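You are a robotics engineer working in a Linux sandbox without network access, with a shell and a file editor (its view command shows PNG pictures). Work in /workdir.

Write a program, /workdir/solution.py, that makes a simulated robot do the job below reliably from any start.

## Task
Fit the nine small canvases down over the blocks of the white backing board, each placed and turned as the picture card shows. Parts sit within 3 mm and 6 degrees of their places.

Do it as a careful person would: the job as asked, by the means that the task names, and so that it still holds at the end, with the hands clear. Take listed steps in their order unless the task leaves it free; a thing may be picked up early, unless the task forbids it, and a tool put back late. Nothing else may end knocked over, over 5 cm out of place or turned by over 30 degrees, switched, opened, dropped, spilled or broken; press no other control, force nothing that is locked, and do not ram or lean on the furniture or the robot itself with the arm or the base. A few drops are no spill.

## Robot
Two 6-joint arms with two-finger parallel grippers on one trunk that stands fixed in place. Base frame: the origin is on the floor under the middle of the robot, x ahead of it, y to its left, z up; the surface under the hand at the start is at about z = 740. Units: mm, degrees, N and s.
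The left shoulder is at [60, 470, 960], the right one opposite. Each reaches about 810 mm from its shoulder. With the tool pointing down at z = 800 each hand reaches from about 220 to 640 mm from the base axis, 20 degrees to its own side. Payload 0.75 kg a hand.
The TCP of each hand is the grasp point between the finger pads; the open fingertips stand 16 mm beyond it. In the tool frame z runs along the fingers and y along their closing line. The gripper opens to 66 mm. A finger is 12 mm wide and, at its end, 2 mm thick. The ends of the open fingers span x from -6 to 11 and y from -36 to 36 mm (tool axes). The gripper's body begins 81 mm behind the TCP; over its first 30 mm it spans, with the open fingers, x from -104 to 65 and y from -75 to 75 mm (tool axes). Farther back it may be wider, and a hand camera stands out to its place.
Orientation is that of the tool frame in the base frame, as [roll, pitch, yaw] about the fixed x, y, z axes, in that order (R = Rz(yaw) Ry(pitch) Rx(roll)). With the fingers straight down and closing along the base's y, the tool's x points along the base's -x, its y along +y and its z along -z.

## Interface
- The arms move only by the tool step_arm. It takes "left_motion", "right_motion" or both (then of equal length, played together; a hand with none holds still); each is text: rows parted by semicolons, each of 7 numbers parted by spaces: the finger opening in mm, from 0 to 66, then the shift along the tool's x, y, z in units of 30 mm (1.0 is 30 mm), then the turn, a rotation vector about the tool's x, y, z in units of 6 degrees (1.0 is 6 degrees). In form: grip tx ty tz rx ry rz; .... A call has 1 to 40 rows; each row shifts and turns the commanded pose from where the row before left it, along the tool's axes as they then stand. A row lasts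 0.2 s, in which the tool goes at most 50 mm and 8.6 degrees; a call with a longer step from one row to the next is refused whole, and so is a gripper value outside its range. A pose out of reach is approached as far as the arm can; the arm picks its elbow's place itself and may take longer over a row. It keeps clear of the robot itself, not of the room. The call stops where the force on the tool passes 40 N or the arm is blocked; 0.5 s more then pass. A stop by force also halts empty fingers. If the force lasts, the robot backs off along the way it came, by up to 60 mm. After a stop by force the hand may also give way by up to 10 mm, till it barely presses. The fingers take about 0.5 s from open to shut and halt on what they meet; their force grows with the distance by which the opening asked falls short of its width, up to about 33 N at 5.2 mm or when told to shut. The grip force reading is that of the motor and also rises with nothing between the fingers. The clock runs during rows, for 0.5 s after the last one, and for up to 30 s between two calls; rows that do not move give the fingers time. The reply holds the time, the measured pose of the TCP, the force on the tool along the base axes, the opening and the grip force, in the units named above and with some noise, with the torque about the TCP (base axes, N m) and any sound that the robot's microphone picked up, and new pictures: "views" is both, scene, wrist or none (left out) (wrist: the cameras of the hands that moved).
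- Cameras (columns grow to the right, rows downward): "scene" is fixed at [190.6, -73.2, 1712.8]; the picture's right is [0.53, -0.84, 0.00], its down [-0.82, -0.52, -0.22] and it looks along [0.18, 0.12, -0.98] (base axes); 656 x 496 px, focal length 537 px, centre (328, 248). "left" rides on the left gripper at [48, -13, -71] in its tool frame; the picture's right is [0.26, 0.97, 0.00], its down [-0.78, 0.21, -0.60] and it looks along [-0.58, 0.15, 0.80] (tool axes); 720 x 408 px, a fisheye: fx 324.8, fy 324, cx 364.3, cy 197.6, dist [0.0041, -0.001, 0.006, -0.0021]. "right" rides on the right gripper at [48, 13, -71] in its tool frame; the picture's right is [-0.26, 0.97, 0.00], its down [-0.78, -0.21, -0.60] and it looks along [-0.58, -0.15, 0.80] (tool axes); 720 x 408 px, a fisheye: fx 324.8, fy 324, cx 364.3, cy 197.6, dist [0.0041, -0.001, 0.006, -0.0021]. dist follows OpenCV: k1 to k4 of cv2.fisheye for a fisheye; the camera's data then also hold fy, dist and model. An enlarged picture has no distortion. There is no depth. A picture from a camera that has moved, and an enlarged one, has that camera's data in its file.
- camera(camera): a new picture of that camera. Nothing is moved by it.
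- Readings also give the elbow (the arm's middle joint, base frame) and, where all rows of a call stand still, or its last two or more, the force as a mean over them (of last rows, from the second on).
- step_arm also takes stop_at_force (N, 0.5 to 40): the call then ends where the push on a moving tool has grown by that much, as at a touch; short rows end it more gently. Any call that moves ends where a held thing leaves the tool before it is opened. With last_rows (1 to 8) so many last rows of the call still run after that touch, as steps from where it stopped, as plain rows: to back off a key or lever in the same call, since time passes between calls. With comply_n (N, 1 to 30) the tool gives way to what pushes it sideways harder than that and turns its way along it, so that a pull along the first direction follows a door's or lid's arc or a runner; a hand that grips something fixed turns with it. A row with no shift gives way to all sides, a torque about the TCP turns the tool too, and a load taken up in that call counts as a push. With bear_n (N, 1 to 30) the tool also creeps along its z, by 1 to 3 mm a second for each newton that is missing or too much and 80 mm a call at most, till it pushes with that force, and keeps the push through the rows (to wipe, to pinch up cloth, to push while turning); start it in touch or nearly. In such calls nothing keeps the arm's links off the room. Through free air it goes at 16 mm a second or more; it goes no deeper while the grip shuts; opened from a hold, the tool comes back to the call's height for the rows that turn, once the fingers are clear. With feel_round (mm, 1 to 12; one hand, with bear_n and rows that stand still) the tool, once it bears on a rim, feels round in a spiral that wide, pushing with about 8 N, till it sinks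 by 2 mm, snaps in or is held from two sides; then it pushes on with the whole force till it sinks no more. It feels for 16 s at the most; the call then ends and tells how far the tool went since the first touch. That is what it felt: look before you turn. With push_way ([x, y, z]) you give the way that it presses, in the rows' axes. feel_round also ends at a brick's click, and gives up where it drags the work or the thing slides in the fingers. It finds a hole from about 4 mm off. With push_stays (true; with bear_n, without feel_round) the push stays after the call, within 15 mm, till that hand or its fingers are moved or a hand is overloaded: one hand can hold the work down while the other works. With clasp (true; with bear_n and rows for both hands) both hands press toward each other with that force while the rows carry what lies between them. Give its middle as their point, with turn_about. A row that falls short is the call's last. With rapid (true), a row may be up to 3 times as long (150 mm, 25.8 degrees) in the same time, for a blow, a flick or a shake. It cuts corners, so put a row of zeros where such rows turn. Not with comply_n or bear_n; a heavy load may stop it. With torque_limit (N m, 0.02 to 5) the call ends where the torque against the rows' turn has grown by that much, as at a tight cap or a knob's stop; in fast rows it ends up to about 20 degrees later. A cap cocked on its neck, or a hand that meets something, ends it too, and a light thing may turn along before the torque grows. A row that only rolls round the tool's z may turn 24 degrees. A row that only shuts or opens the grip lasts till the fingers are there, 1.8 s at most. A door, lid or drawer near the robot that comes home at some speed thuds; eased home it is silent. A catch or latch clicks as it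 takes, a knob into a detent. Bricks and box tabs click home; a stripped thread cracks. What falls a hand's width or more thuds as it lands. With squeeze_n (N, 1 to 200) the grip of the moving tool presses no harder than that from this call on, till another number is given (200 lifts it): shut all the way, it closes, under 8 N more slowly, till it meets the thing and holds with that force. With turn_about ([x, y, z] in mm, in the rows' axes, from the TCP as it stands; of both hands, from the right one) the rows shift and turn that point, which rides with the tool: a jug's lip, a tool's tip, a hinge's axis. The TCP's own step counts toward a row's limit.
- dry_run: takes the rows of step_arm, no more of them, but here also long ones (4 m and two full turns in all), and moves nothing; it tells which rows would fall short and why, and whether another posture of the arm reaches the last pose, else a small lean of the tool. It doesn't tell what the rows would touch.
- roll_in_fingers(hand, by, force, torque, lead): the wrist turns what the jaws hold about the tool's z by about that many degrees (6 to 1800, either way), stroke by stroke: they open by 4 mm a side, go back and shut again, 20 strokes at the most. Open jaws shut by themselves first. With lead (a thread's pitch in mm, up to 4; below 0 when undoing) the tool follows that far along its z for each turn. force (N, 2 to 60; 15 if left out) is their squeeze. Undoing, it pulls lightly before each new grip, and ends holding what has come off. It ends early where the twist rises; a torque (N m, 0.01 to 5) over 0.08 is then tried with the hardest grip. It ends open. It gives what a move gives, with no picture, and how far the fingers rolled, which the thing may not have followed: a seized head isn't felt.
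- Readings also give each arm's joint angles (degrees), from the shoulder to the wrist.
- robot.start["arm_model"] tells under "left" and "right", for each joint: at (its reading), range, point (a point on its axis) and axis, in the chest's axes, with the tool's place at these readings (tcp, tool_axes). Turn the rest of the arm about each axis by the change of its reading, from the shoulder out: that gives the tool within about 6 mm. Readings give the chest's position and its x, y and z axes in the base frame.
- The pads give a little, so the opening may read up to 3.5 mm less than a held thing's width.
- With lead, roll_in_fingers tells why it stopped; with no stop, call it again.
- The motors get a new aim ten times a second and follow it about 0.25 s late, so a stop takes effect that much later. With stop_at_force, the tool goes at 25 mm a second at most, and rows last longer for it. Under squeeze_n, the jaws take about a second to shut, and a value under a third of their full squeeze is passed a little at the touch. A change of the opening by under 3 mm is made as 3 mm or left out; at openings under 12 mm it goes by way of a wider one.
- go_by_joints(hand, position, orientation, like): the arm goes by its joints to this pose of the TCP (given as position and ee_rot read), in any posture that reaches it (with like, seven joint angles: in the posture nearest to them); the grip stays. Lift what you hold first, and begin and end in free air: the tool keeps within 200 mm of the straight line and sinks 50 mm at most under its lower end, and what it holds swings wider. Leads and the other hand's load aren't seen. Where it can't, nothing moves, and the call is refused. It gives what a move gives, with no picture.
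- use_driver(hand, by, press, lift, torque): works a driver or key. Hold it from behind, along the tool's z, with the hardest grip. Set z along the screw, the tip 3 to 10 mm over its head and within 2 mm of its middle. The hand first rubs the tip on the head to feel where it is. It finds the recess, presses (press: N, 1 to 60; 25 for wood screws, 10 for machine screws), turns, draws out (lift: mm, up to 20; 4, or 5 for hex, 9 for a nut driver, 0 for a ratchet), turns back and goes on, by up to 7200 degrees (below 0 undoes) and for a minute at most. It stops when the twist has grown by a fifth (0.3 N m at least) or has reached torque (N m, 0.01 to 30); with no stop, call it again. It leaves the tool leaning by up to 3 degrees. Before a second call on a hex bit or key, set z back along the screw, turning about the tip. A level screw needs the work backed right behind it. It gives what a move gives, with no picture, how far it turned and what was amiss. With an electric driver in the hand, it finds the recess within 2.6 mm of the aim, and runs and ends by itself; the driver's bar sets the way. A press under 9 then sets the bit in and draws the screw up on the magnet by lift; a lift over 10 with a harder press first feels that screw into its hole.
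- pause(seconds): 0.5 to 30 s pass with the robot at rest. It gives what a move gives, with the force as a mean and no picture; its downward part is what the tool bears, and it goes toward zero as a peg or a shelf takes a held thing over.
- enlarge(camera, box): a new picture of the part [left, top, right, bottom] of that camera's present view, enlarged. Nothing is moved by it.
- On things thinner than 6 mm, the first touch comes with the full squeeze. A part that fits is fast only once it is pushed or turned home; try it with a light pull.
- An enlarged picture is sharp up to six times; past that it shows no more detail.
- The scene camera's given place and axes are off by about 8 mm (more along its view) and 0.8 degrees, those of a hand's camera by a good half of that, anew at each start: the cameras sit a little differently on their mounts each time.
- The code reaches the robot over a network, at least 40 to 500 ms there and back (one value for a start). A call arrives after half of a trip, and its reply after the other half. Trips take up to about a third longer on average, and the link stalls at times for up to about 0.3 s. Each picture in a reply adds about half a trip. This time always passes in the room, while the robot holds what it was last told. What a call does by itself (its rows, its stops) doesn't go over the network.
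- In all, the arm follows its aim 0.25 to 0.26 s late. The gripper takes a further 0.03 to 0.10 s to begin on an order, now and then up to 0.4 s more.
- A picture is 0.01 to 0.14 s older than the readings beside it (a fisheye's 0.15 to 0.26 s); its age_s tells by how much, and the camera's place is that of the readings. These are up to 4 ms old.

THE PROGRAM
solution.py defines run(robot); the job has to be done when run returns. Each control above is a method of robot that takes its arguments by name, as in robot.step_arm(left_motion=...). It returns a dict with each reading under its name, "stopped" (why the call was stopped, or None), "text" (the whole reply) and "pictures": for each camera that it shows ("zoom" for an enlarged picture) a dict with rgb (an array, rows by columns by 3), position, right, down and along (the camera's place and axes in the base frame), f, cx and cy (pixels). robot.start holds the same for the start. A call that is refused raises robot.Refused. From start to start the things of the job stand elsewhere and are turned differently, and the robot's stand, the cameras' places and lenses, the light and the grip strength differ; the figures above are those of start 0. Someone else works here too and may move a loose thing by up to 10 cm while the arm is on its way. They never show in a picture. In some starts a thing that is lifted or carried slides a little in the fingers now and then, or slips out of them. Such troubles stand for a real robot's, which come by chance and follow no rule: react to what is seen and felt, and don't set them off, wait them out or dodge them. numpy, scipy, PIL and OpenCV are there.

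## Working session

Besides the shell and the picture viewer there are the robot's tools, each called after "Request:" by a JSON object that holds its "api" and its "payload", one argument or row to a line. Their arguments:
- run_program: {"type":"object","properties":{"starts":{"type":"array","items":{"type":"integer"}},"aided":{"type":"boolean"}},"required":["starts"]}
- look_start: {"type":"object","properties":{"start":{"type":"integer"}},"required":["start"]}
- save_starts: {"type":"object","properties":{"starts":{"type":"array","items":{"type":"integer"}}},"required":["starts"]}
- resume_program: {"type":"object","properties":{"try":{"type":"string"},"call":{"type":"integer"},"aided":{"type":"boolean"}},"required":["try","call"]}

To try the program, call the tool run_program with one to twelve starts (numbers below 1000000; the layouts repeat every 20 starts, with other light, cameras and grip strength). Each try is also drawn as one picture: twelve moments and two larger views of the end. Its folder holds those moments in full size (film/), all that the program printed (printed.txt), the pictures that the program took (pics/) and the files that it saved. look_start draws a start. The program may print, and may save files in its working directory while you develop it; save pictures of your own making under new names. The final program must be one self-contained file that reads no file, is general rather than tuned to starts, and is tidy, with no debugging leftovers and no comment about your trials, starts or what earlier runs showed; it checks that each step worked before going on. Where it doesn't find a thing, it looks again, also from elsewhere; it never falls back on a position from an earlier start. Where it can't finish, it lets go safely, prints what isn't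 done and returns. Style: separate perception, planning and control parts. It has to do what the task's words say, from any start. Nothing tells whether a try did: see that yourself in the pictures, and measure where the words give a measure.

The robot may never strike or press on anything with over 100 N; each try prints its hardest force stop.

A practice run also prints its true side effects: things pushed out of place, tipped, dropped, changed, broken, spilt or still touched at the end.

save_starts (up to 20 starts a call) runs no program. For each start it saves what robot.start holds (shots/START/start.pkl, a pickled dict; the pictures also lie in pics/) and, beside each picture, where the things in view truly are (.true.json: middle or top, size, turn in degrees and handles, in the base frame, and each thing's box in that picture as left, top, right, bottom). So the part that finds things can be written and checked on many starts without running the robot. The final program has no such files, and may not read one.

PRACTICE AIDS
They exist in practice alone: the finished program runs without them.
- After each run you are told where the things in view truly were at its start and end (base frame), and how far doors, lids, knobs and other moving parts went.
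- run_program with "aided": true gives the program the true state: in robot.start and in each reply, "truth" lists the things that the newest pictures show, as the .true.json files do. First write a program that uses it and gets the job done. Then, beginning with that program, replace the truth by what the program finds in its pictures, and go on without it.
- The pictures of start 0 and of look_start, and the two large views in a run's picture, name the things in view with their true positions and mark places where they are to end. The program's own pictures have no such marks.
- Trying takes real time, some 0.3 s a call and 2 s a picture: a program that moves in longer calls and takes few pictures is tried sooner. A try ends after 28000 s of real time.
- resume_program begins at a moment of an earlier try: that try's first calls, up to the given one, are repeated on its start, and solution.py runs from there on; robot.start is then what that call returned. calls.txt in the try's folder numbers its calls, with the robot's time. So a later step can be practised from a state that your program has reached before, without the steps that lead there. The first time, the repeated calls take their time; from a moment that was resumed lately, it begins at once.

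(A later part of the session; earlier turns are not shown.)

View /workdir/runs/002_start7/pics/000_scene.png

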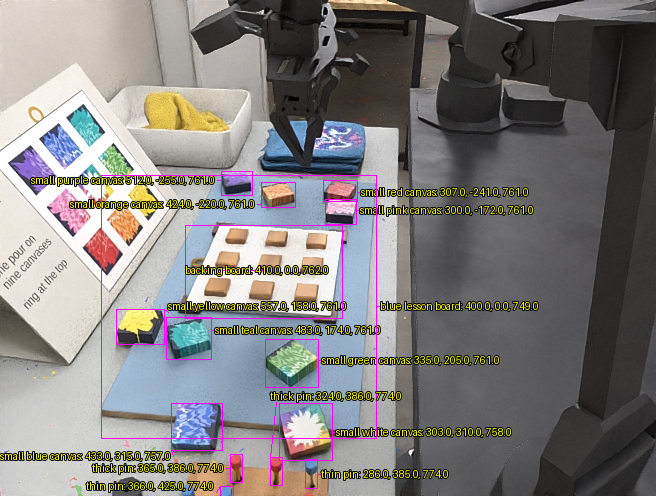

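```bash
mkdir -p /workdir/dev; cd /workdir; cat > dev/base.py <<'EOF'
import numpy as np, pickle, os, time
from scipy.spatial.transform import Rotation as Rot
LOG=[]
def rec(tag, r, **kw):
    d=dict(r); d['tag']=tag; d.update(kw); LOG.append(d); return r
def dump():
    pickle.dump(LOG, open('log.pkl','wb'))
def pose(r,h):
    return np.array(r[h+'_position'],float), Rot.from_euler('xyz',r[h+'_ee_rot'],degrees=True).as_matrix()
def down(yaw):
    return Rot.from_euler('z',yaw,degrees=True).as_matrix()@np.diag([-1.,1,-1])
def rows(p0,R0,p1,R1,g,step=40,dstep=8,still=0):
    rv=Rot.from_matrix(R0.T@R1).as_rotvec()
    n=max(1,int(np.ceil(max(np.linalg.norm(p1-p0)/step,np.degrees(np.linalg.norm(rv))/dstep))))
    out=[];R=R0
    for i in range(n):
        t=R.T@(p1-p0)/n/30; w=np.degrees(rv)/n/6
        out.append(' '.join('%.5f'%v for v in [g,*t,*w])); R=R@Rot.from_rotvec(rv/n).as_matrix()
    out+=['%.2f 0 0 0 0 0 0'%g]*still
    return '; '.join(out)
class Arm:
    def __init__(s,robot,h):
        s.robot=robot;s.h=h;s.p,s.R=pose(robot.start,h);s.g=66;s.r=robot.start
    def go(s,p,R=None,g=None,tag='',step=40,still=0,**kw):
        p=np.array(p,float);R=s.R if R is None else R
        if g is not None: s.g=g
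        r=s.robot.step_arm(**{s.h+'_motion':rows(s.p,s.R,p,R,s.g,step=step,still=still)},**kw)
        s.p,s.R=p,R;s.r=r
        q,Q=pose(r,s.h)
        print(tag,s.h,'t',r['time'],'cmd',p.round(1),'err',(q-p).round(1),'rot',np.degrees(Rot.from_matrix(Q@R.T).as_rotvec()).round(1),'F',r[s.h+'_contact_force'],'w',r[s.h+'_grip_width'],r[s.h+'_grasp_force'],r['stopped'])
        return rec(tag,r,cmd=(p,R),hand=s.h)
EOF
cat dev/base.py > solution.py; cat >> solution.py <<'EOF'
def run(robot):
    print(os.getcwd()); print([a for a in dir(robot) if not a.startswith('_')])
    L=Arm(robot,'left');R=Arm(robot,'right')
    r=R.go([300,-400,1000],down(0),tag='park'); print(r['text'])
    r=L.go([300,480,1000],down(0),tag='park')
    r=rec('scene',robot.camera(camera='scene')); print(r['text'], r.keys())
    r=rec('zcard',robot.enlarge(camera='scene',box=[330,0,540,180])); print(r['text']); print({k:(v.shape if k=='rgb' else v) for k,v in r['pictures']['zoom'].items()})
    r=rec('zboard',robot.enlarge(camera='scene',box=[235,140,400,320]))
    r=L.go([380,50,900],down(0),tag='over',views='wrist',still=2)
    r=rec('again',robot.camera(camera='left'))
    r=rec('zl',robot.enlarge(camera='left',box=[240,20,480,200])); print(r['text']); print({k:(v.shape if k=='rgb' else v) for k,v in r['pictures']['zoom'].items()})
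    for i in range(3): L.go(L.p,tag='still')
    for i in range(5): L.go(L.p+[1,0,0],tag='x+1')
    for i in range(8): L.go(L.p+[-1,0,0],tag='x-1')
    for i in range(5): L.go(L.p+[0,2,0],tag='y+2')
    for i in range(5): L.go(L.p+[0,-2,0],tag='y-2')
    for i in range(5): L.go(L.p+[0,0,-2],tag='z-2')
    for i in range(5): L.go(L.p+[0,0,2],tag='z+2')
    r=L.go([400,50,830],down(0),tag='low',views='wrist',still=2)
    r=L.go([400,260,830],down(0),tag='yel',views='wrist',still=2)
    r=L.go([400,260,800],down(0),tag='yel',views='wrist',still=2)
    r=L.go([500,50,900],down(0),tag='card',views='wrist',still=2)
    dump()
EOF
```

```text
(no output)
```

Request:
{"api": "run_program", "payload": {
  "starts": [0],
  "aided": true
}}

```text
start 0: the program ran to its end; ended at 47 s after 48 calls; force stops 0; side effects: none; picture: runs/003_start0/film.png
truly, at the start (base frame, mm): small purple canvas middle [435.0, -221.0, 761.0], turned 103.0 degrees; small blue canvas middle [322.0, 348.0, 761.0], turned 85.0 degrees; small teal canvas middle [484.0, 276.0, 761.0], turned 46.0 degrees; small pink canvas middle [388.0, -106.0, 761.0], turned 163.0 degrees; small white canvas middle [515.0, 362.0, 758.0], turned -51.0 degrees; small green canvas middle [323.0, 270.0, 761.0], turned 109.0 degrees; small red canvas middle [521.0, -181.0, 761.0], turned -68.0 degrees; small orange canvas middle [300.0, -106.0, 761.0], turned 130.0 degrees; small yellow canvas middle [400.0, 260.0, 761.0], turned -85.0 degrees; thick pin middle [365.0, 436.0, 774.0], turned 90.0 degrees; thick pin middle [324.0, 435.0, 774.0], turned 90.0 degrees; thin pin middle [405.0, 476.0, 774.0], turned 90.0 degrees; thin pin middle [366.0, 475.0, 774.0], turned 90.0 degrees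; thin pin middle [286.0, 435.0, 774.0], turned 90.0 degrees; backing board middle [411.0, 50.0, 762.0], turned -90.0 degrees; guide peg middle [324.0, 475.0, 765.0], turned 90.0 degrees
truly, at the end (base frame, mm): small purple canvas middle [435.0, -221.0, 761.0], turned 103.0 degrees; small blue canvas middle [322.0, 348.0, 761.0], turned 85.0 degrees; small teal canvas middle [484.0, 276.0, 761.0], turned 46.0 degrees; small pink canvas middle [388.0, -106.0, 761.0], turned 163.0 degrees; small white canvas middle [515.0, 362.0, 758.0], turned -51.0 degrees; small green canvas middle [323.0, 270.0, 761.0], turned 109.0 degrees; small red canvas middle [521.0, -181.0, 761.0], turned -68.0 degrees; small orange canvas middle [300.0, -106.0, 761.0], turned 130.0 degrees; small yellow canvas middle [400.0, 260.0, 761.0], turned -85.0 degrees; backing board middle [411.0, 50.0, 762.0], turned -90.0 degrees; blue lesson board middle [400.0, 50.0, 749.0], turned -90.0 degrees; picture card middle [696.0, 79.0, 873.0], turned -85.0 degrees; folded paint shirt middle [380.0, -385.0, 771.0], turned -89.0 degrees; folded paint shirt middle [390.0, -381.0, 750.0], turned -91.0 degrees; thick pin middle [365.0, 436.0, 774.0], turned 90.0 degrees; clamp knob middle [485.0, 455.0, 749.0], turned 90.0 degrees
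ft t 24.9 cmd [377.  56. 900.] err [ -1.6   1.6 -15.8] rot [1.9 0.8 0.1] F [7.4, -11.5, -0.8] w 65.9 0.0 None
y+2 left t 25.8 cmd [377.  58. 900.] err [ -1.2   2.  -18.1] rot [2.  0.9 0.1] F [8.0, -10.4, -0.9] w 65.9 0.1 None
y+2 left t 26.6 cmd [377.  60. 900.] err [ -1.5   1.5 -17.5] rot [2.  0.9 0.1] F [9.1, -12.0, -0.6] w 65.9 0.0 None
y-2 left t 27.5 cmd [377.  58. 900.] err [ -1.5   3.7 -17.3] rot [2.  0.9 0.1] F [2.3, -3.3, -3.0] w 65.9 0.0 None
y-2 left t 28.3 cmd [377.  56. 900.] err [  0.2   3.5 -14. ] rot [1.6 0.6 0.1] F [-1.3, 2.7, -3.7] w 65.9 0.1 None
y-2 left t 29.2 cmd [377.  54. 900.] err [  1.1   3.8 -10.9] rot [1.3 0.3 0.1] F [-3.0, 5.6, -4.2] w 65.9 0.0 None
y-2 left t 30.0 cmd [377.  52. 900.] err [ 1.4  3.7 -8. ] rot [1.  0.1 0.1] F [-3.8, 6.3, -2.3] w 65.9 0.1 None
y-2 left t 30.9 cmd [377.  50. 900.] err [ 2.4  2.8 -3. ] rot [ 0.6 -0.2  0.1] F [-5.3, 8.3, -1.5] w 65.9 0.0 None
z-2 left t 31.7 cmd [377.  50. 898.] err [ 2.5  2.6 -0.8] rot [ 0.6 -0.2  0.1] F [-5.4, 7.8, -0.4] w 65.9 0.1 None
z-2 left t 32.6 cmd [377.  50. 896.] err [2.3 2.3 1.2] rot [ 0.5 -0.3  0. ] F [1.9, -1.2, 2.1] w 65.9 0.0 None
z-2 left t 33.4 cmd [377.  50. 894.] err [3.1 1.6 3.1] rot [ 0.3 -0.4  0. ] F [0.5, -1.0, 3.0] w 65.9 0.1 None
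z-2 left t 34.3 cmd [377.  50. 892.] err [3.1 1.1 3.9] rot [ 0.1 -0.6  0. ] F [1.5, -1.7, 4.2] w 65.9 0.0 None
z-2 left t 35.1 cmd [377.  50. 890.] err [3.5 0.7 4.9] rot [ 0.1 -0.6  0. ] F [1.4, -0.6, 3.3] w 65.9 0.2 None
z+2 left t 36.0 cmd [377.  50. 892.] err [2.9 1.3 1.6] rot [ 0.2 -0.5  0. ] F [-2.3, 3.4, 0.3] w 65.9 0.1 None
z+2 left t 36.8 cmd [377.  50. 894.] err [ 2.8  1.4 -0.4] rot [ 0.3 -0.5  0. ] F [-3.8, 5.5, -0.2] w 65.9 0.0 None
z+2 left t 37.7 cmd [377.  50. 896.] err [ 2.1  2.  -2.6] rot [ 0.5 -0.3  0. ] F [-4.3, 6.4, -1.4] w 65.9 0.0 None
z+2 left t 38.5 cmd [377.  50. 898.] err [ 2.   2.4 -3.5] rot [ 0.6 -0.2  0. ] F [-3.7, 6.3, -1.0] w 65.9 0.1 None
z+2 left t 39.4 cmd [377.  50. 900.] err [ 1.3  3.  -5.2] rot [ 0.8 -0.1  0. ] F [-5.2, 7.1, -1.8] w 65.9 0.0 None
low left t 40.8 cmd [400.  50. 830.] err [-0.1  2.6  2. ] rot [ 0.6 -0.2  0.1] F [-6.1, 6.4, 2.5] w 65.9 0.1 None
yel left t 43.1 cmd [400. 260. 830.] err [-1.7  1.7 -9. ] rot [ 1.  1. -0.] F [7.3, -5.1, -3.6] w 65.9 0.1 None
yel left t 44.5 cmd [400. 260. 800.] err [ 3.3 -1.   5.7] rot [-0.1 -0.7 -0. ] F [1.2, -1.1, 3.9] w 65.9 0.1 None
card left t 46.7 cmd [500.  50. 900.] err [-4.9 18.5 -4.6] rot [-0.1 -0.7 -0. ] F [-6.5, 6.0, -0.6] w 65.9 0.1 None
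```

```bash
cd /workdir; ls runs/003_start0 runs/003_start0/pics; cat runs/003_start0/printed.txt | cut -c1-260 | grep -v -E "^(left|right)_(ft|grasp|elbow|contact)|chest" | head -120
```

```text
runs/003_start0:
calls.txt
film
film.png
log.pkl
pics
printed.txt
solution.py

runs/003_start0/pics:
000_left.json
000_left.png
000_right.json
000_right.png
000_scene.json
000_scene.png
003_scene.json
003_scene.png
004_zoom.json
004_zoom.png
005_zoom.json
005_zoom.png
006_left.json
006_left.png
007_left.json
007_left.png
008_zoom.json
008_zoom.png
051_left.json
051_left.png
053_left.json
053_left.png
054_left.json
054_left.png
055_left.json
055_left.png
/workdir/runs/003_start0
['Refused', 'start']
park right t 2.4 cmd [ 300. -400. 1000.] err [ 2.1  3.4 -2.5] rot [0.6 0.3 0.2] F [7.4, 2.8, 2.0] w 65.9 0.1 None
time: 2.4
left_position: [402.2, 335.6, 1004.7]
left_ee_rot: [179.9, -0.5, 180.0]
left_grip_width: 65.9
left_joint angles: [21.4, 2.7, 0.0, 97.3, 0.1, 80.5, 21.3]
right_position: [302.1, -396.6, 997.5]
right_ee_rot: [179.4, -0.3, -179.8]
right_grip_width: 65.9
right_joint angles: [16.4, -18.6, 0.0, 121.3, 0.7, 77.5, 15.9]
right joints allow a turn about the tool's z of: [160.0, -190.0]
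park left t 4.2 cmd [ 300.  480. 1000.] err [ 0.5 -1.8 -1.6] rot [-0.3  0.7  0. ] F [6.7, -0.4, 2.7] w 65.9 0.0 None
taken dict_keys(['stopped', 'text', 'taken', 'truth', 'pictures'])
2.76 times; it has an f, cx and cy of its own
{'position': array([ 190.6,  -73.2, 1712.8]), 'right': array([ 0.5348, -0.845 ,  0.    ]), 'down': array([-0.8245, -0.5219, -0.2187]), 'along': array([ 0.1848,  0.117 , -0.9758]), 'f': 1480.7, 'cx': 33.2, 'cy': 683.4, 'age_s': 0.02, 'rgb': (496, 656, 3)}
over left t 8.2 cmd [380.  50. 900.] err [1.8 2.7 0.5] rot [ 0.2 -0.4  0. ] F [-6.5, 11.5, -1.3] w 65.9 0.0 None
2.56 times; it has an f, cx and cy of its own
{'position': array([334.2,  39.6, 971.4]), 'right': array([-0.2573,  0.9663,  0.0033]), 'down': array([0.771 , 0.2032, 0.6035]), 'along': array([ 0.5826,  0.1578, -0.7974]), 'f': 830.2, 'cx': 374.1, 'cy': 624.7, 'age_s': 0.179, 'rgb': (720, 720, 3)}
still left t 9.6 cmd [380.  50. 900.] err [1.8 2.5 0.6] rot [ 0.2 -0.4  0. ] F [-7.7, 8.9, -1.8] w 65.9 0.1 None
still left t 10.5 cmd [380.  50. 900.] err [1.8 2.3 0.7] rot [ 0.2 -0.4  0. ] F [-6.6, 9.0, -0.6] w 65.9 0.0 None
still left t 11.3 cmd [380.  50. 900.] err [1.9 2.2 0.7] rot [ 0.2 -0.4  0. ] F [-5.7, 8.9, -1.1] w 65.9 0.2 None
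x+1 left t 12.2 cmd [381.  50. 900.] err [1.  2.1 1. ] rot [ 0.2 -0.4  0. ] F [-8.5, 10.1, -1.9] w 65.9 0.1 None
x+1 left t 13.0 cmd [382.  50. 900.] err [0.8 1.3 1. ] rot [ 0.2 -0.4  0. ] F [-8.0, 10.0, -0.8] w 65.9 0.2 None
x+1 left t 13.9 cmd [383.  50. 900.] err [0.1 1.  1.3] rot [ 0.2 -0.4  0. ] F [-7.0, 11.1, -1.2] w 65.9 0.0 None
x+1 left t 14.7 cmd [384.  50. 900.] err [-0.7  0.8  1.5] rot [ 0.2 -0.4  0. ] F [-7.5, 10.0, -1.1] w 65.9 0.2 None
x+1 left t 15.6 cmd [385.  50. 900.] err [-0.8  0.8  1.8] rot [ 0.2 -0.4  0.1] F [-8.4, 8.5, -2.1] w 65.9 0.0 None
x-1 left t 16.4 cmd [384.  50. 900.] err [0.4 0.8 1.8] rot [ 0.2 -0.5  0.1] F [-8.3, 10.0, -1.6] w 65.9 0.0 None
x-1 left t 17.3 cmd [383.  50. 900.] err [1.5 0.7 1.8] rot [ 0.2 -0.5  0.1] F [-2.3, 3.2, 0.8] w 65.9 0.0 None
x-1 left t 18.1 cmd [382.  50. 900.] err [2.2 1.4 0.9] rot [ 0.4 -0.4  0.1] F [2.5, -3.5, 2.8] w 65.9 0.0 None
x-1 left t 19.0 cmd [381.  50. 900.] err [3.2 1.4 0.7] rot [ 0.4 -0.3  0.1] F [0.9, -0.9, 2.3] w 65.9 0.0 None
x-1 left t 19.8 cmd [380.  50. 900.] err [ 2.4  1.6 -1.6] rot [ 0.6 -0.2  0.1] F [3.7, -4.0, 3.3] w 65.9 0.1 None
x-1 left t 20.7 cmd [379.  50. 900.] err [ 2.8  1.6 -1.9] rot [ 0.6 -0.1  0.1] F [3.5, -4.5, 1.1] w 65.9 0.0 None
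x-1 left t 21.5 cmd [378.  50. 900.] err [ 2.5  2.  -3.8] rot [0.8 0.  0.1] F [4.8, -5.5, 1.8] w 65.9 0.1 None
x-1 left t 22.4 cmd [377.  50. 900.] err [ 2.5  2.5 -5.6] rot [1.  0.1 0.1] F [4.7, -6.0, 1.6] w 65.9 0.1 None
y+2 left t 23.2 cmd [377.  52. 900.] err [ 1.4  1.6 -7.7] rot [1.2 0.3 0.1] F [5.7, -8.3, 1.4] w 65.9 0.1 None
y+2 left t 24.1 cmd [377.  54. 900.] err [  0.1   0.9 -10.9] rot [1.4 0.4 0.1] F [7.4, -8.4, 0.8] w 65.9 0.1 None
y+2 left t 24.9 cmd [377.  56. 900.] err [ -1.6   1.6 -15.8] rot [1.9 0.8 0.1] F [7.4, -11.5, -0.8] w 65.9 0.0 None
y+2 left t 25.8 cmd [377.  58. 900.] err [ -1.2   2.  -18.1] rot [2.  0.9 0.1] F [8.0, -10.4, -0.9] w 65.9 0.1 None
y+2 left t 26.6 cmd [377.  60. 900.] err [ -1.5   1.5 -17.5] rot [2.  0.9 0.1] F [9.1, -12.0, -0.6] w 65.9 0.0 None
y-2 left t 27.5 cmd [377.  58. 900.] err [ -1.5   3.7 -17.3] rot [2.  0.9 0.1] F [2.3, -3.3, -3.0] w 65.9 0.0 None
y-2 left t 28.3 cmd [377.  56. 900.] err [  0.2   3.5 -14. ] rot [1.6 0.6 0.1] F [-1.3, 2.7, -3.7] w 65.9 0.1 None
y-2 left t 29.2 cmd [377.  54. 900.] err [  1.1   3.8 -10.9] rot [1.3 0.3 0.1] F [-3.0, 5.6, -4.2] w 65.9 0.0 None
y-2 left t 30.0 cmd [377.  52. 900.] err [ 1.4  3.7 -8. ] rot [1.  0.1 0.1] F [-3.8, 6.3, -2.3] w 65.9 0.1 None
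y-2 left t 30.9 cmd [377.  50. 900.] err [ 2.4  2.8 -3. ] rot [ 0.6 -0.2  0.1] F [-5.3, 8.3, -1.5] w 65.9 0.0 None
z-2 left t 31.7 cmd [377.  50. 898.] err [ 2.5  2.6 -0.8] rot [ 0.6 -0.2  0.1] F [-5.4, 7.8, -0.4] w 65.9 0.1 None
z-2 left t 32.6 cmd [377.  50. 896.] err [2.3 2.3 1.2] rot [ 0.5 -0.3  0. ] F [1.9, -1.2, 2.1] w 65.9 0.0 None
z-2 left t 33.4 cmd [377.  50. 894.] err [3.1 1.6 3.1] rot [ 0.3 -0.4  0. ] F [0.5, -1.0, 3.0] w 65.9 0.1 None
z-2 left t 34.3 cmd [377.  50. 892.] err [3.1 1.1 3.9] rot [ 0.1 -0.6  0. ] F [1.5, -1.7, 4.2] w 65.9 0.0 None
z-2 left t 35.1 cmd [377.  50. 890.] err [3.5 0.7 4.9] rot [ 0.1 -0.6  0. ] F [1.4, -0.6, 3.3] w 65.9 0.2 None
z+2 left t 36.0 cmd [377.  50. 892.] err [2.9 1.3 1.6] rot [ 0.2 -0.5  0. ] F [-2.3, 3.4, 0.3] w 65.9 0.1 None
z+2 left t 36.8 cmd [377.  50. 894.] err [ 2.8  1.4 -0.4] rot [ 0.3 -0.5  0. ] F [-3.8, 5.5, -0.2] w 65.9 0.0 None
z+2 left t 37.7 cmd [377.  50. 896.] err [ 2.1  2.  -2.6] rot [ 0.5 -0.3  0. ] F [-4.3, 6.4, -1.4] w 65.9 0.0 None
z+2 left t 38.5 cmd [377.  50. 898.] err [ 2.   2.4 -3.5] rot [ 0.6 -0.2  0. ] F [-3.7, 6.3, -1.0] w 65.9 0.1 None
z+2 left t 39.4 cmd [377.  50. 900.] err [ 1.3  3.  -5.2] rot [ 0.8 -0.1  0. ] F [-5.2, 7.1, -1.8] w 65.9 0.0 None
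low left t 40.8 cmd [400.  50. 830.] err [-0.1  2.6  2. ] rot [ 0.6 -0.2  0.1] F [-6.1, 6.4, 2.5] w 65.9 0.1 None
yel left t 43.1 cmd [400. 260. 830.] err [-1.7  1.7 -9. ] rot [ 1.  1. -0.] F [7.3, -5.1, -3.6] w 65.9 0.1 None
yel left t 44.5 cmd [400. 260. 800.] err [ 3.3 -1.   5.7] rot [-0.1 -0.7 -0. ] F [1.2, -1.1, 3.9] w 65.9 0.1 None
card left t 46.7 cmd [500.  50. 900.] err [-4.9 18.5 -4.6] rot [-0.1 -0.7 -0. ] F [-6.5, 6.0, -0.6] w 65.9 0.1 None
```

View /workdir/runs/003_start0/pics/006_left.png

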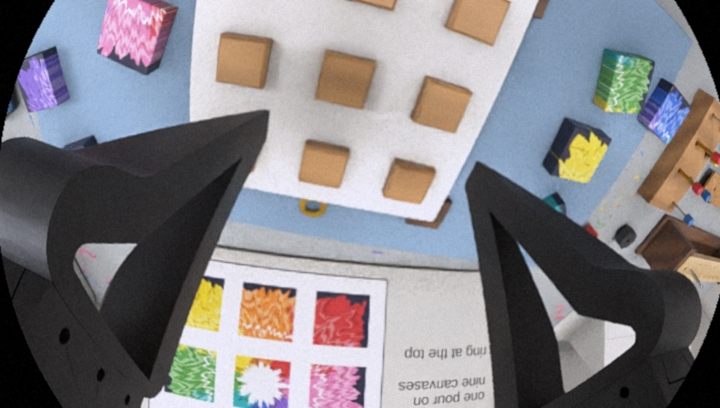

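View /workdir/runs/003_start0/pics/004_zoom.png

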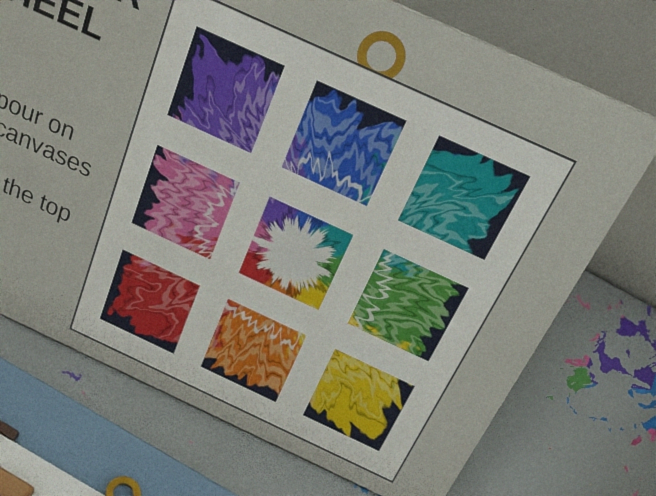

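```bash
cd /workdir; python3 -c "
from PIL import Image
W=Image.new('RGB',(1440,816))
for i,n in enumerate(['051','053','054','055']):
    W.paste(Image.open(f'runs/003_start0/pics/{n}_left.png'),(720*(i%2),408*(i//2)))
W.save('/tmp/a.png')
import pickle
L=pickle.load(open('runs/003_start0/log.pkl','rb'))
for t in L[2]['truth']:
    if 'canvas' not in t['name'] and 'pin' not in t['name']: print(t)
"
```

```text
{'name': 'guide peg', 'centre': [324.0, 475.0, 765.0], 'size': [16.0, 16.0, 43.0], 'yaw': 90.0, 'tilt': 2, 'foot_top_z': [744.0, 787.0]}
```

View /tmp/a.png

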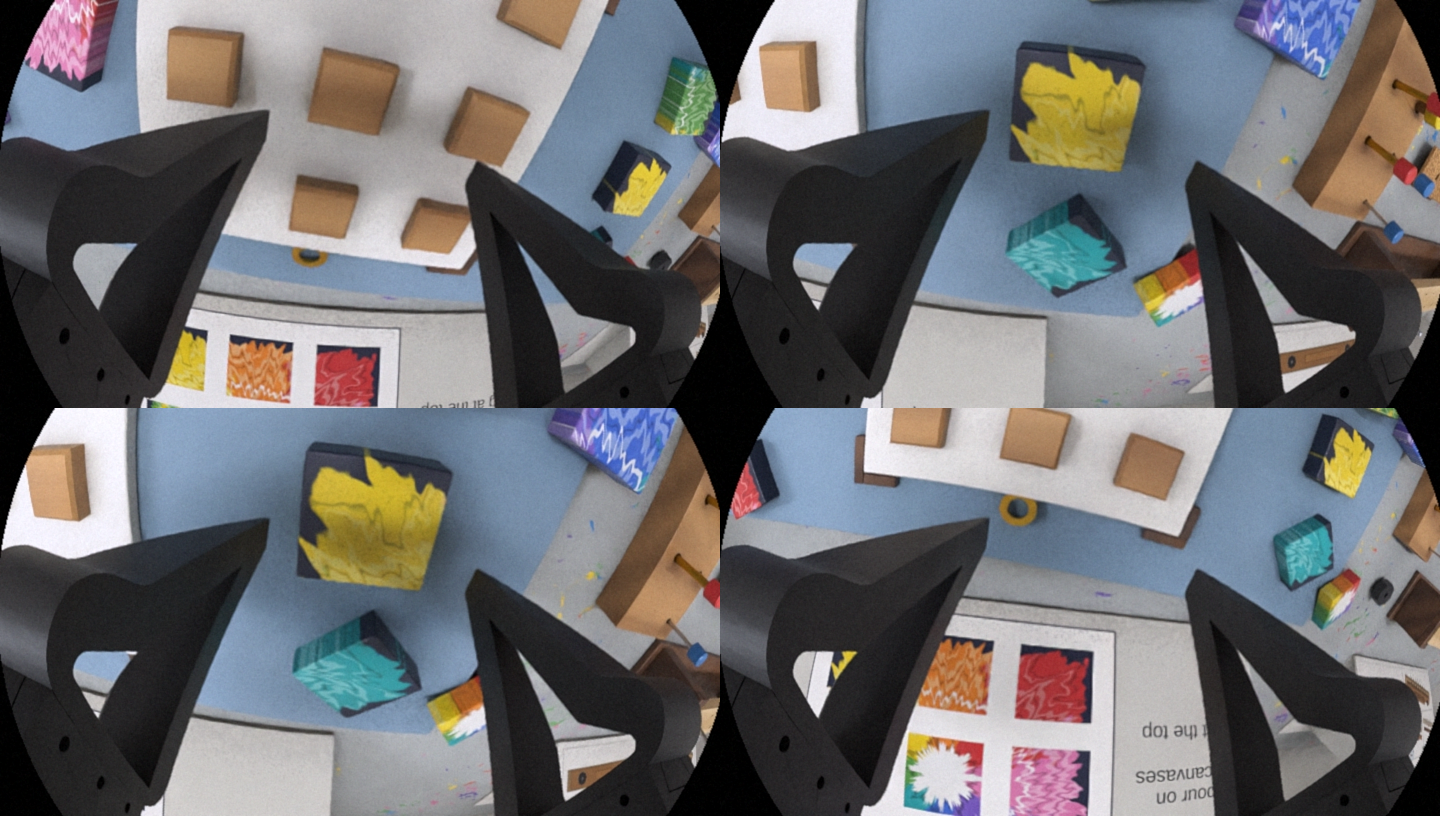

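View /workdir/runs/003_start0/pics/008_zoom.png

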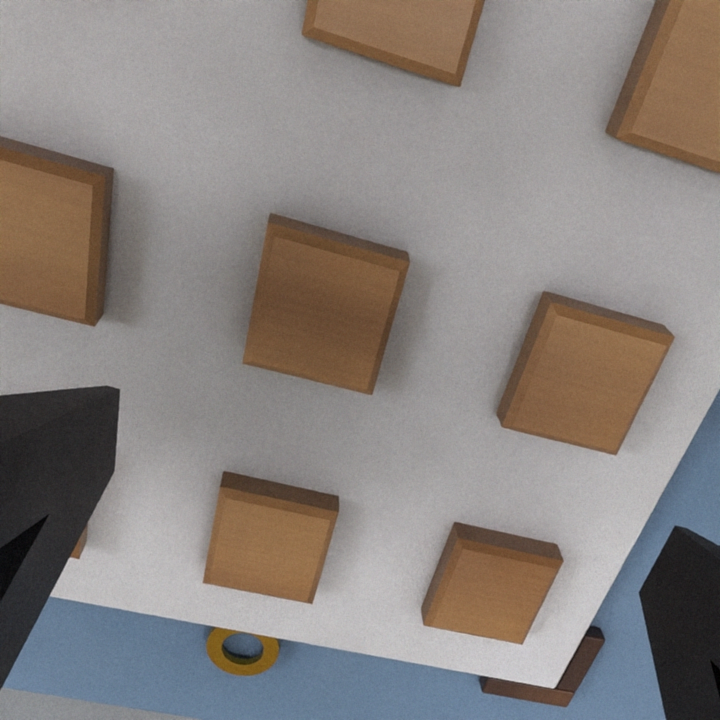

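```bash
cd /workdir; cat > dev/kin.py <<'EOF'
import numpy as np
from scipy.spatial.transform import Rotation as Rot
class Kin:
    def __init__(s,start,h):
        m=start['arm_model'][h]; idx=[0,1,3,4,5,6]
        C=np.array(start['chest axes'],float).T; c=np.array(start['chest position'],float)
        s.q0=np.array(m['at'])[idx]; s.pt=np.array(m['point'])[idx]@C.T+c
        s.ax=np.array(m['axis'])[idx]@C.T; s.ax/=np.linalg.norm(s.ax,axis=1)[:,None]
        s.p0=C@np.array(m['tcp'])+c; s.R0=Rot.from_matrix(C@np.array(m['tool_axes']).T).as_matrix()
        s.rng=np.array(m['range'])[idx]
    def fk(s,q,jac=False):
        R=np.eye(3);t=np.zeros(3);A=[];P=[]
        for a,p,d in zip(s.ax,s.pt,np.radians(q-s.q0)):
            A.append(R@a);P.append(R@p+t)
            Q=Rot.from_rotvec(a*d).as_matrix(); t=R@(p-Q@p)+t; R=R@Q
        p=R@s.p0+t
        if not jac: return p,R@s.R0
        A=np.array(A);P=np.array(P)
        return p,R@s.R0,np.vstack([np.cross(A,p-P).T,A.T])
    def ik(s,p,R,q):
        q=np.array(q,float)
        for i in range(30):
            a,A,J=s.fk(q,True)
            e=np.r_[p-a,Rot.from_matrix(R@A.T).as_rotvec()]
            d=np.degrees(np.linalg.solve(J,e)); d*=min(1,20/max(1e-9,abs(d).max())); q+=d
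            if abs(d).max()<1e-4: break
        return q
def joints(r,h): return np.array(r[h+'_joint angles'],float)[[0,1,3,4,5,6]]
EOF
python3 -c "
import sys; sys.path.insert(0,'dev')
from kin import *; from base import pose
import pickle
np.set_printoptions(precision=2,suppress=True,linewidth=200)
S=pickle.load(open('shots/0/start.pkl','rb'))
L=pickle.load(open('runs/003_start0/log.pkl','rb'))
K=Kin(S,'left')
for r in L:
    if r.get('hand')!='left': continue
    q=joints(r,'left'); p,R=pose(r,'left'); a,A,J=K.fk(q,True)
    qc=K.ik(*r['cmd'],q); qm=K.ik(p,R,q)
    tau=J.T@np.r_[np.array(r['left_contact_force'])/1000,r['left_ft_torque']]
    print(r['tag'].ljust(6),'fkerr',(a-p).round(1),'q',qm,'cmd-q',qc-qm,'tau',tau)
"
```

```text
park   fkerr [-0.  -0.1 -0.2] q [ -2.2  -20.64 122.88   0.28  78.51  -2.3 ] cmd-q [-0.21 -0.64  0.21 -0.28 -0.28 -0.15] tau [ 0.14 -0.12 -2.27  0.1  -1.05  0.01]
over   fkerr [ 0.1 -0.   0. ] q [52.51 38.23 63.04 -0.41 78.68 52.54] cmd-q [ 0.17  0.34 -0.51  0.45  0.26  0.08] tau [-0.98  1.17  3.47 -0.32  2.32 -0.01]
still  fkerr [ 0.1  0.2 -0.1] q [52.52 38.26 62.96 -0.41 78.72 52.56] cmd-q [ 0.15  0.31 -0.43  0.45  0.21  0.07] tau [0.35 1.36 3.27 0.19 2.05 0.  ]
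still  fkerr [0.4 0.  0.4] q [52.54 38.29 62.88 -0.41 78.77 52.57] cmd-q [ 0.14  0.27 -0.35  0.45  0.17  0.05] tau [-0.12  0.72  2.8   0.02  1.98 -0.02]
still  fkerr [0.6 0.3 0.4] q [52.53 38.33 62.82 -0.41 78.79 52.57] cmd-q [ 0.14  0.24 -0.3   0.45  0.14  0.06] tau [-0.44  1.02  2.85 -0.13  1.92 -0.05]
x+1    fkerr [ 0.5  0.4 -0.3] q [52.53 38.35 62.73 -0.41 78.87 52.56] cmd-q [ 0.06  0.36 -0.46  0.45  0.18 -0.03] tau [ 0.31  1.48  3.65  0.2   2.33 -0.02]
x+1    fkerr [0.5 0.2 0.4] q [52.52 38.61 62.26 -0.41 79.08 52.55] cmd-q [-0.01  0.24 -0.25  0.45  0.09 -0.1 ] tau [0.11 0.9  3.24 0.08 2.28 0.  ]
x+1    fkerr [0.5 0.1 0.2] q [52.51 38.7  62.04 -0.41 79.2  52.54] cmd-q [-0.09  0.3  -0.29  0.45  0.07 -0.18] tau [-0.67  1.12  3.41 -0.18  2.33  0.01]
x+1    fkerr [ 0.3  0.3 -0.4] q [52.51 38.75 61.9  -0.41 79.29 52.53] cmd-q [-0.17  0.39 -0.41  0.45  0.11 -0.26] tau [-0.12  1.02  3.22  0.02  2.2   0.03]
x+1    fkerr [-0.1 -0.4 -0.1] q [52.43 38.87 61.63 -0.41 79.44 52.56] cmd-q [-0.18  0.42 -0.41  0.45  0.07 -0.36] tau [0.73 1.5  3.34 0.36 2.07 0.04]
x-1    fkerr [-0.3 -0.4 -0.1] q [52.44 38.85 61.67 -0.49 79.36 52.58] cmd-q [-0.11  0.29 -0.18  0.53  0.03 -0.31] tau [0.23 1.34 3.51 0.14 2.33 0.01]
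x-1    fkerr [-0.6 -0.  -0.1] q [52.44 38.88 61.61 -0.49 79.39 52.58] cmd-q [-0.02  0.12  0.14  0.53 -0.11 -0.22] tau [-0.14 -0.19  0.77  0.02  0.79  0.07]
x-1    fkerr [-0.6 -0.4  0.3] q [52.44 38.93 61.7  -0.53 79.47 52.59] cmd-q [ 0.07 -0.08  0.31  0.57 -0.31 -0.14] tau [ 0.09 -1.48 -1.67  0.07 -0.61 -0.  ]
x-1    fkerr [-0.6 -0.4  0.5] q [52.41 38.99 61.63 -0.45 79.54 52.54] cmd-q [ 0.19 -0.28  0.64  0.49 -0.49 -0.01] tau [-0.04 -1.09 -0.8  -0.01 -0.05 -0.05]
x-1    fkerr [ 0.5  0.4 -0.2] q [52.56 38.98 62.1  -0.49 79.3  52.71] cmd-q [ 0.11 -0.41  0.43  0.53 -0.37 -0.09] tau [-0.24 -1.83 -2.11 -0.11 -0.83 -0.01]
x-1    fkerr [ 0.1  0.2 -0.4] q [52.58 38.96 62.2  -0.41 79.29 52.72] cmd-q [ 0.18 -0.53  0.58  0.45 -0.47 -0.01] tau [ 0.03 -0.7  -1.56  0.02 -0.9  -0.04]
x-1    fkerr [ 0.2 -0.3 -0. ] q [52.69 38.97 62.55 -0.45 79.14 52.83] cmd-q [ 0.16 -0.68  0.48  0.49 -0.44 -0.03] tau [-0.24 -1.09 -2.1  -0.04 -1.13 -0.  ]
x-1    fkerr [-0.3 -0.2  0.2] q [52.75 39.   62.85 -0.49 79.04 52.9 ] cmd-q [ 0.18 -0.86  0.44  0.53 -0.44 -0.02] tau [ 0.   -1.07 -2.19 -0.02 -1.25 -0.05]
y+2    fkerr [-0.2 -0.1 -0.2] q [52.76 38.97 63.31 -0.45 78.88 52.9 ] cmd-q [ 0.04 -1.2   0.64  0.49 -0.58 -0.15] tau [ 0.28 -1.14 -2.78  0.11 -1.73 -0.01]
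y+2    fkerr [ 0.   0.1 -0.6] q [52.81 38.9  64.08 -0.49 78.41 52.96] cmd-q [-0.13 -1.49  0.52  0.54 -0.39 -0.34] tau [-0.43 -0.95 -2.94 -0.14 -1.96  0.02]
y+2    fkerr [-0.3  0.  -0.7] q [52.77 38.95 64.96 -0.48 78.12 52.92] cmd-q [-0.23 -1.9   0.29  0.52 -0.38 -0.43] tau [ 0.58 -0.36 -3.21  0.24 -2.46 -0.02]
y+2    fkerr [-0.2 -0.   0.4] q [52.57 38.82 65.65 -0.47 77.69 52.71] cmd-q [-0.16 -2.13  0.23  0.51 -0.23 -0.36] tau [-0.04 -0.35 -3.14  0.05 -2.42  0.04]
y+2    fkerr [0. 0. 0.] q [52.49 38.48 66.15 -0.47 77.54 52.64] cmd-q [-0.22 -2.14  0.36  0.51 -0.35 -0.43] tau [ 0.   -0.59 -3.71  0.03 -2.75  0.07]
y-2    fkerr [ 0.1 -0.3  0.7] q [52.48 38.43 66.19 -0.47 77.54 52.63] cmd-q [-0.08 -1.74 -0.31  0.51 -0.08 -0.28] tau [ 0.06  1.33 -0.17  0.08 -0.74  0.04]
y-2    fkerr [-0.1  0.  -0.1] q [52.48 38.47 65.46 -0.47 77.73 52.63] cmd-q [ 0.06 -1.42 -0.21  0.51  0.   -0.14] tau [-0.29  1.93  1.65 -0.08  0.36 -0.03]
y-2    fkerr [ 0.1  0.3 -0.2] q [52.53 38.4  64.97 -0.52 77.87 52.7 ] cmd-q [ 0.14 -0.99 -0.37  0.56  0.15 -0.08] tau [-0.5   2.32  2.58 -0.19  0.92 -0.05]
y-2    fkerr [-0.4 -0.4 -0. ] q [52.64 38.38 64.43 -0.5  78.07 52.8 ] cmd-q [ 0.17 -0.6  -0.49  0.54  0.23 -0.05] tau [-0.39  1.4   2.31 -0.14  1.15 -0.04]
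y-2    fkerr [-0.5 -0.2 -0.4] q [52.74 38.4  63.42 -0.49 78.57 52.9 ] cmd-q [ 0.19 -0.25 -0.13  0.53  0.03 -0.01] tau [-0.4   1.09  2.69 -0.1   1.64 -0.04]
z-2    fkerr [-0.5 -0.1 -0.1] q [52.75 38.44 63.31 -0.49 78.64 52.9 ] cmd-q [ 0.19 -0.2   0.2   0.53 -0.36 -0.02] tau [-0.2   0.76  2.55 -0.06  1.85 -0.03]
z-2    fkerr [ 0.1 -0.3 -0.1] q [52.79 38.35 63.46 -0.51 78.43 52.85] cmd-q [ 0.15 -0.01  0.26  0.55 -0.46  0.03] tau [-0.44 -0.96 -0.89 -0.11 -0.15  0.03]
z-2    fkerr [-0.3 -0.2 -0. ] q [52.75 38.42 63.36 -0.47 78.24 52.8 ] cmd-q [ 0.18  0.02  0.57  0.51 -0.59  0.08] tau [ 0.09 -1.36 -0.88  0.08  0.07  0.02]
z-2    fkerr [ 0.  -0.1  0.1] q [52.8  38.34 63.73 -0.51 77.67 52.86] cmd-q [ 0.14  0.19  0.41  0.55 -0.32  0.02] tau [-0.06 -2.08 -1.55 -0.02 -0.18 -0.02]
z-2    fkerr [-0.  -0.1  0.2] q [52.79 38.52 63.6  -0.51 77.62 52.85] cmd-q [ 0.15  0.12  0.74  0.55 -0.58  0.03] tau [-0.39 -1.53 -1.02 -0.18  0.03 -0.  ]
z+2    fkerr [ 0.2 -0.3  0.5] q [52.8  38.51 63.89 -0.49 77.49 52.86] cmd-q [ 0.14  0.03  0.26  0.53 -0.14  0.02] tau [-0.08  0.07  0.95 -0.06  0.78 -0.04]
z+2    fkerr [ 0.1 -0.  -0.4] q [52.82 38.54 63.83 -0.55 77.6  52.89] cmd-q [ 0.12 -0.1   0.1   0.59  0.06 -0.01] tau [-0.15  0.26  1.53 -0.06  1.04 -0.02]
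z+2    fkerr [ 0.3 -0.1 -0.2] q [52.83 38.57 63.82 -0.51 77.86 52.89] cmd-q [ 0.11 -0.23 -0.1   0.55  0.11 -0.01] tau [-0.25  0.95  2.15 -0.06  1.24  0.  ]
z+2    fkerr [ 0.1 -0.1 -0.3] q [52.8  38.54 63.66 -0.49 78.19 52.86] cmd-q [ 0.13 -0.3  -0.15  0.53  0.09  0.02] tau [-0.43  0.69  1.89 -0.14  1.14 -0.04]
z+2    fkerr [ 0.2  0.1 -0.6] q [52.84 38.49 63.68 -0.53 78.43 52.9 ] cmd-q [ 0.1  -0.35 -0.4   0.57  0.17 -0.02] tau [-0.1   1.25  2.56 -0.    1.48  0.01]
low    fkerr [-0.8 -0.3 -0.6] q [51.02 45.4  63.38 -0.52 71.59 51.24] cmd-q [-0.03  0.35 -0.27  0.56 -0.42 -0.31] tau [0.37 0.07 2.19 0.14 2.05 0.01]
yel    fkerr [-0.3 -0.1 -0.2] q [ 31.76  22.96 106.92  -0.38  51.54  31.95] cmd-q [-0.08 -1.44  0.25  0.41 -0.19 -0.34] tau [ 0.19  0.48 -2.39  0.04 -1.51  0.01]
yel    fkerr [-0.3  0.3 -0.4] q [ 31.7   24.66 107.77  -0.35  46.96  31.88] cmd-q [-0.01  0.58  0.42  0.39 -0.36 -0.28] tau [ 0.13 -1.55 -1.25 -0.   -0.06 -0.01]
card   fkerr [-0.1  0.4  0.1] q [42.82 63.39 16.25 -0.37 99.81 42.71] cmd-q [ 0.83 -0.31  0.55  0.41  0.34  0.9 ] tau [-0.01  0.69  1.24 -0.03  1.53  0.01]
```

```bash
cd /workdir; python3 -c "
import pickle,numpy as np,json
for s in range(20):
    d=pickle.load(open(f'shots/{s}/start.pkl','rb'))
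    m=d['arm_model']['left'];P=np.array(m['point']);m2=d['arm_model']['right']
    print(s,P[1],m2['point'][1],d['chest position'],np.linalg.norm(P[3]-P[1]).round(1),np.linalg.norm(P[5]-P[3]).round(1),np.linalg.norm(P[5]-m['tcp']).round(1),[ (p['f'],p['cx'],p['cy'],p['rgb'].shape[:2]) for p in d['pictures'].values()], d['pictures']['left'].get('dist'))
"
cat dev/base.py > solution.py; cat >> solution.py <<'EOF'
def tilt(yaw,th): return down(yaw)@Rot.from_euler('y',th,degrees=True).as_matrix()
def run(robot):
    L=Arm(robot,'left');R=Arm(robot,'right')
    def dry(A,p,Rm):
        r=robot.dry_run(**{A.h+'_motion':rows(A.p,A.R,np.array(p,float),Rm,66,step=4000,dstep=400)})
        print(p,{k:v for k,v in r.items() if k not in('truth','pictures','text')})
    r=robot.dry_run(left_motion='66 0 0 0 0 0 0'); print(r['text'])
    for x in [400,420,425,430,435,440,445,450,480]:
        dry(L,[x,0,780],down(0))
    for th in [-45,-40,-35,-30,30,35,40]:
        print(th,tilt(0,th)[:,2].round(2)); dry(L,[545,0,780],tilt(0,th))
    for x in [200,250,300,350]:
        dry(L,[x,0,770],tilt(0,-40)); dry(L,[x,0,770],down(0))
    r=L.go([300,480,1000],down(0),tag='park')
    r=R.go([400,-100,900],down(0),tag='a')
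    r=R.go([400,-100,900],down(-90),tag='a')
    r=rec('z',robot.enlarge(camera='scene',box=[300,130,560,330]))
    r=rec('z',robot.camera(camera='scene'))
    r=L.go([380,260,900],down(-90)@Rot.from_euler('y',-50,degrees=True).as_matrix(),tag='see',views='wrist',still=2)
    r=R.go([400,-100,900],down(0),tag='a',views='wrist',still=2)
    r=rec('z',robot.camera(camera='left'))
    r=rec('z',robot.enlarge(camera='left',box=[240,60,480,300]))
    for g in [50,30,0]:
        r=R.go(R.p,g=g,tag='g',still=4,views='wrist')
    dump()
EOF
```

```text
0 [ 60. 470.   0.] [60.0, -470.0, 0.0] [0.0, -0.1, 960.0] 305.8 300.0 199.7 [(537.3, 328.0, 248.0, (496, 656)), (324.8, 364.3, 197.6, (408, 720)), (324.8, 364.3, 197.6, (408, 720))] [ 0.0041 -0.001   0.006  -0.0021]
1 [ 60. 470.   0.] [60.0, -470.0, 0.0] [-0.0, -0.0, 960.0] 305.8 300.0 199.7 [(569.8, 328.0, 248.0, (496, 656)), (324.8, 364.3, 197.6, (408, 720)), (324.8, 364.3, 197.6, (408, 720))] [ 0.0041 -0.001   0.006  -0.0021]
2 [ 60. 470.   0.] [60.0, -470.0, 0.0] [-0.1, -0.2, 960.1] 305.8 300.0 199.8 [(546.5, 328.0, 248.0, (496, 656)), (324.8, 364.3, 197.6, (408, 720)), (324.8, 364.3, 197.6, (408, 720))] [ 0.0041 -0.001   0.006  -0.0021]
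3 [ 60. 470.   0.] [60.0, -470.0, 0.0] [-0.1, -0.2, 960.1] 305.9 299.9 199.8 [(603.2, 328.0, 248.0, (496, 656)), (324.8, 364.3, 197.6, (408, 720)), (324.8, 364.3, 197.6, (408, 720))] [ 0.0041 -0.001   0.006  -0.0021]
4 [ 60. 470.   0.] [60.0, -470.0, 0.0] [0.1, 0.0, 960.1] 305.9 300.0 199.7 [(636.2, 328.0, 248.0, (496, 656)), (324.8, 364.3, 197.6, (408, 720)), (324.8, 364.3, 197.6, (408, 720))] [ 0.0041 -0.001   0.006  -0.0021]
5 [ 60. 470.   0.] [60.0, -470.0, 0.0] [0.1, -0.0, 960.0] 305.9 300.0 199.8 [(508.7, 328.0, 248.0, (496, 656)), (324.8, 364.3, 197.6, (408, 720)), (324.8, 364.3, 197.6, (408, 720))] [ 0.0041 -0.001   0.006  -0.0021]
6 [ 60. 470.   0.] [60.0, -470.0, 0.0] [-0.1, -0.0, 960.0] 305.8 300.0 199.8 [(618.8, 328.0, 248.0, (496, 656)), (324.8, 364.3, 197.6, (408, 720)), (324.8, 364.3, 197.6, (408, 720))] [ 0.0041 -0.001   0.006  -0.0021]
7 [ 60. 470.   0.] [60.0, -470.0, 0.0] [0.1, -0.1, 959.9] 305.8 300.1 199.8 [(607.1, 328.0, 248.0, (496, 656)), (324.8, 364.3, 197.6, (408, 720)), (324.8, 364.3, 197.6, (408, 720))] [ 0.0041 -0.001   0.006  -0.0021]
8 [ 60. 470.   0.] [60.0, -470.0, 0.0] [0.1, -0.2, 960.0] 305.9 299.9 199.8 [(681.4, 328.0, 248.0, (496, 656)), (324.8, 364.3, 197.6, (408, 720)), (324.8, 364.3, 197.6, (408, 720))] [ 0.0041 -0.001   0.006  -0.0021]
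9 [ 60. 470.   0.] [60.0, -470.0, 0.0] [-0.2, 0.0, 960.2] 305.8 300.0 199.7 [(678.9, 328.0, 248.0, (496, 656)), (324.8, 364.3, 197.6, (408, 720)), (324.8, 364.3, 197.6, (408, 720))] [ 0.0041 -0.001   0.006  -0.0021]
10 [ 60. 470.   0.] [60.0, -470.0, 0.0] [0.0, -0.0, 960.1] 305.9 300.0 199.7 [(453.3, 328.0, 248.0, (496, 656)), (324.8, 364.3, 197.6, (408, 720)), (324.8, 364.3, 197.6, (408, 720))] [ 0.0041 -0.001   0.006  -0.0021]
11 [ 60. 470.   0.] [60.0, -470.0, 0.0] [0.0, 0.1, 960.0] 305.8 300.0 199.7 [(677.3, 328.0, 248.0, (496, 656)), (324.8, 364.3, 197.6, (408, 720)), (324.8, 364.3, 197.6, (408, 720))] [ 0.0041 -0.001   0.006  -0.0021]
12 [ 60. 470.   0.] [60.0, -470.0, 0.0] [-0.0, -0.1, 960.1] 305.8 300.0 199.7 [(588.6, 328.0, 248.0, (496, 656)), (324.8, 364.3, 197.6, (408, 720)), (324.8, 364.3, 197.6, (408, 720))] [ 0.0041 -0.001   0.006  -0.0021]
13 [ 60. 470.   0.] [60.0, -470.0, 0.0] [-0.0, -0.0, 960.1] 305.9 300.0 199.7 [(456.0, 328.0, 248.0, (496, 656)), (324.8, 364.3, 197.6, (408, 720)), (324.8, 364.3, 197.6, (408, 720))] [ 0.0041 -0.001   0.006  -0.0021]
14 [ 60. 470.   0.] [60.0, -470.0, 0.0] [-0.1, -0.1, 960.1] 305.8 300.0 199.8 [(559.3, 328.0, 248.0, (496, 656)), (324.8, 364.3, 197.6, (408, 720)), (324.8, 364.3, 197.6, (408, 720))] [ 0.0041 -0.001   0.006  -0.0021]
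15 [ 60. 470.   0.] [60.0, -470.0, 0.0] [0.0, 0.0, 960.1] 305.9 300.0 199.7 [(442.7, 328.0, 248.0, (496, 656)), (324.8, 364.3, 197.6, (408, 720)), (324.8, 364.3, 197.6, (408, 720))] [ 0.0041 -0.001   0.006  -0.0021]
16 [ 60. 470.   0.] [60.0, -470.0, 0.0] [0.1, 0.0, 960.1] 305.8 300.0 199.7 [(579.5, 328.0, 248.0, (496, 656)), (324.8, 364.3, 197.6, (408, 720)), (324.8, 364.3, 197.6, (408, 720))] [ 0.0041 -0.001   0.006  -0.0021]
17 [ 60. 470.   0.] [60.0, -470.0, 0.0] [-0.1, -0.1, 959.9] 305.8 300.0 199.7 [(468.4, 328.0, 248.0, (496, 656)), (324.8, 364.3, 197.6, (408, 720)), (324.8, 364.3, 197.6, (408, 720))] [ 0.0041 -0.001   0.006  -0.0021]
18 [ 60. 470.   0.] [60.0, -470.0, 0.0] [0.0, -0.1, 960.1] 305.8 300.0 199.7 [(533.4, 328.0, 248.0, (496, 656)), (324.8, 364.3, 197.6, (408, 720)), (324.8, 364.3, 197.6, (408, 720))] [ 0.0041 -0.001   0.006  -0.0021]
19 [ 60. 470.   0.] [60.0, -470.0, 0.0] [-0.1, 0.2, 959.8] 305.9 299.9 199.7 [(577.8, 328.0, 248.0, (496, 656)), (324.8, 364.3, 197.6, (408, 720)), (324.8, 364.3, 197.6, (408, 720))] [ 0.0041 -0.001   0.006  -0.0021]
```

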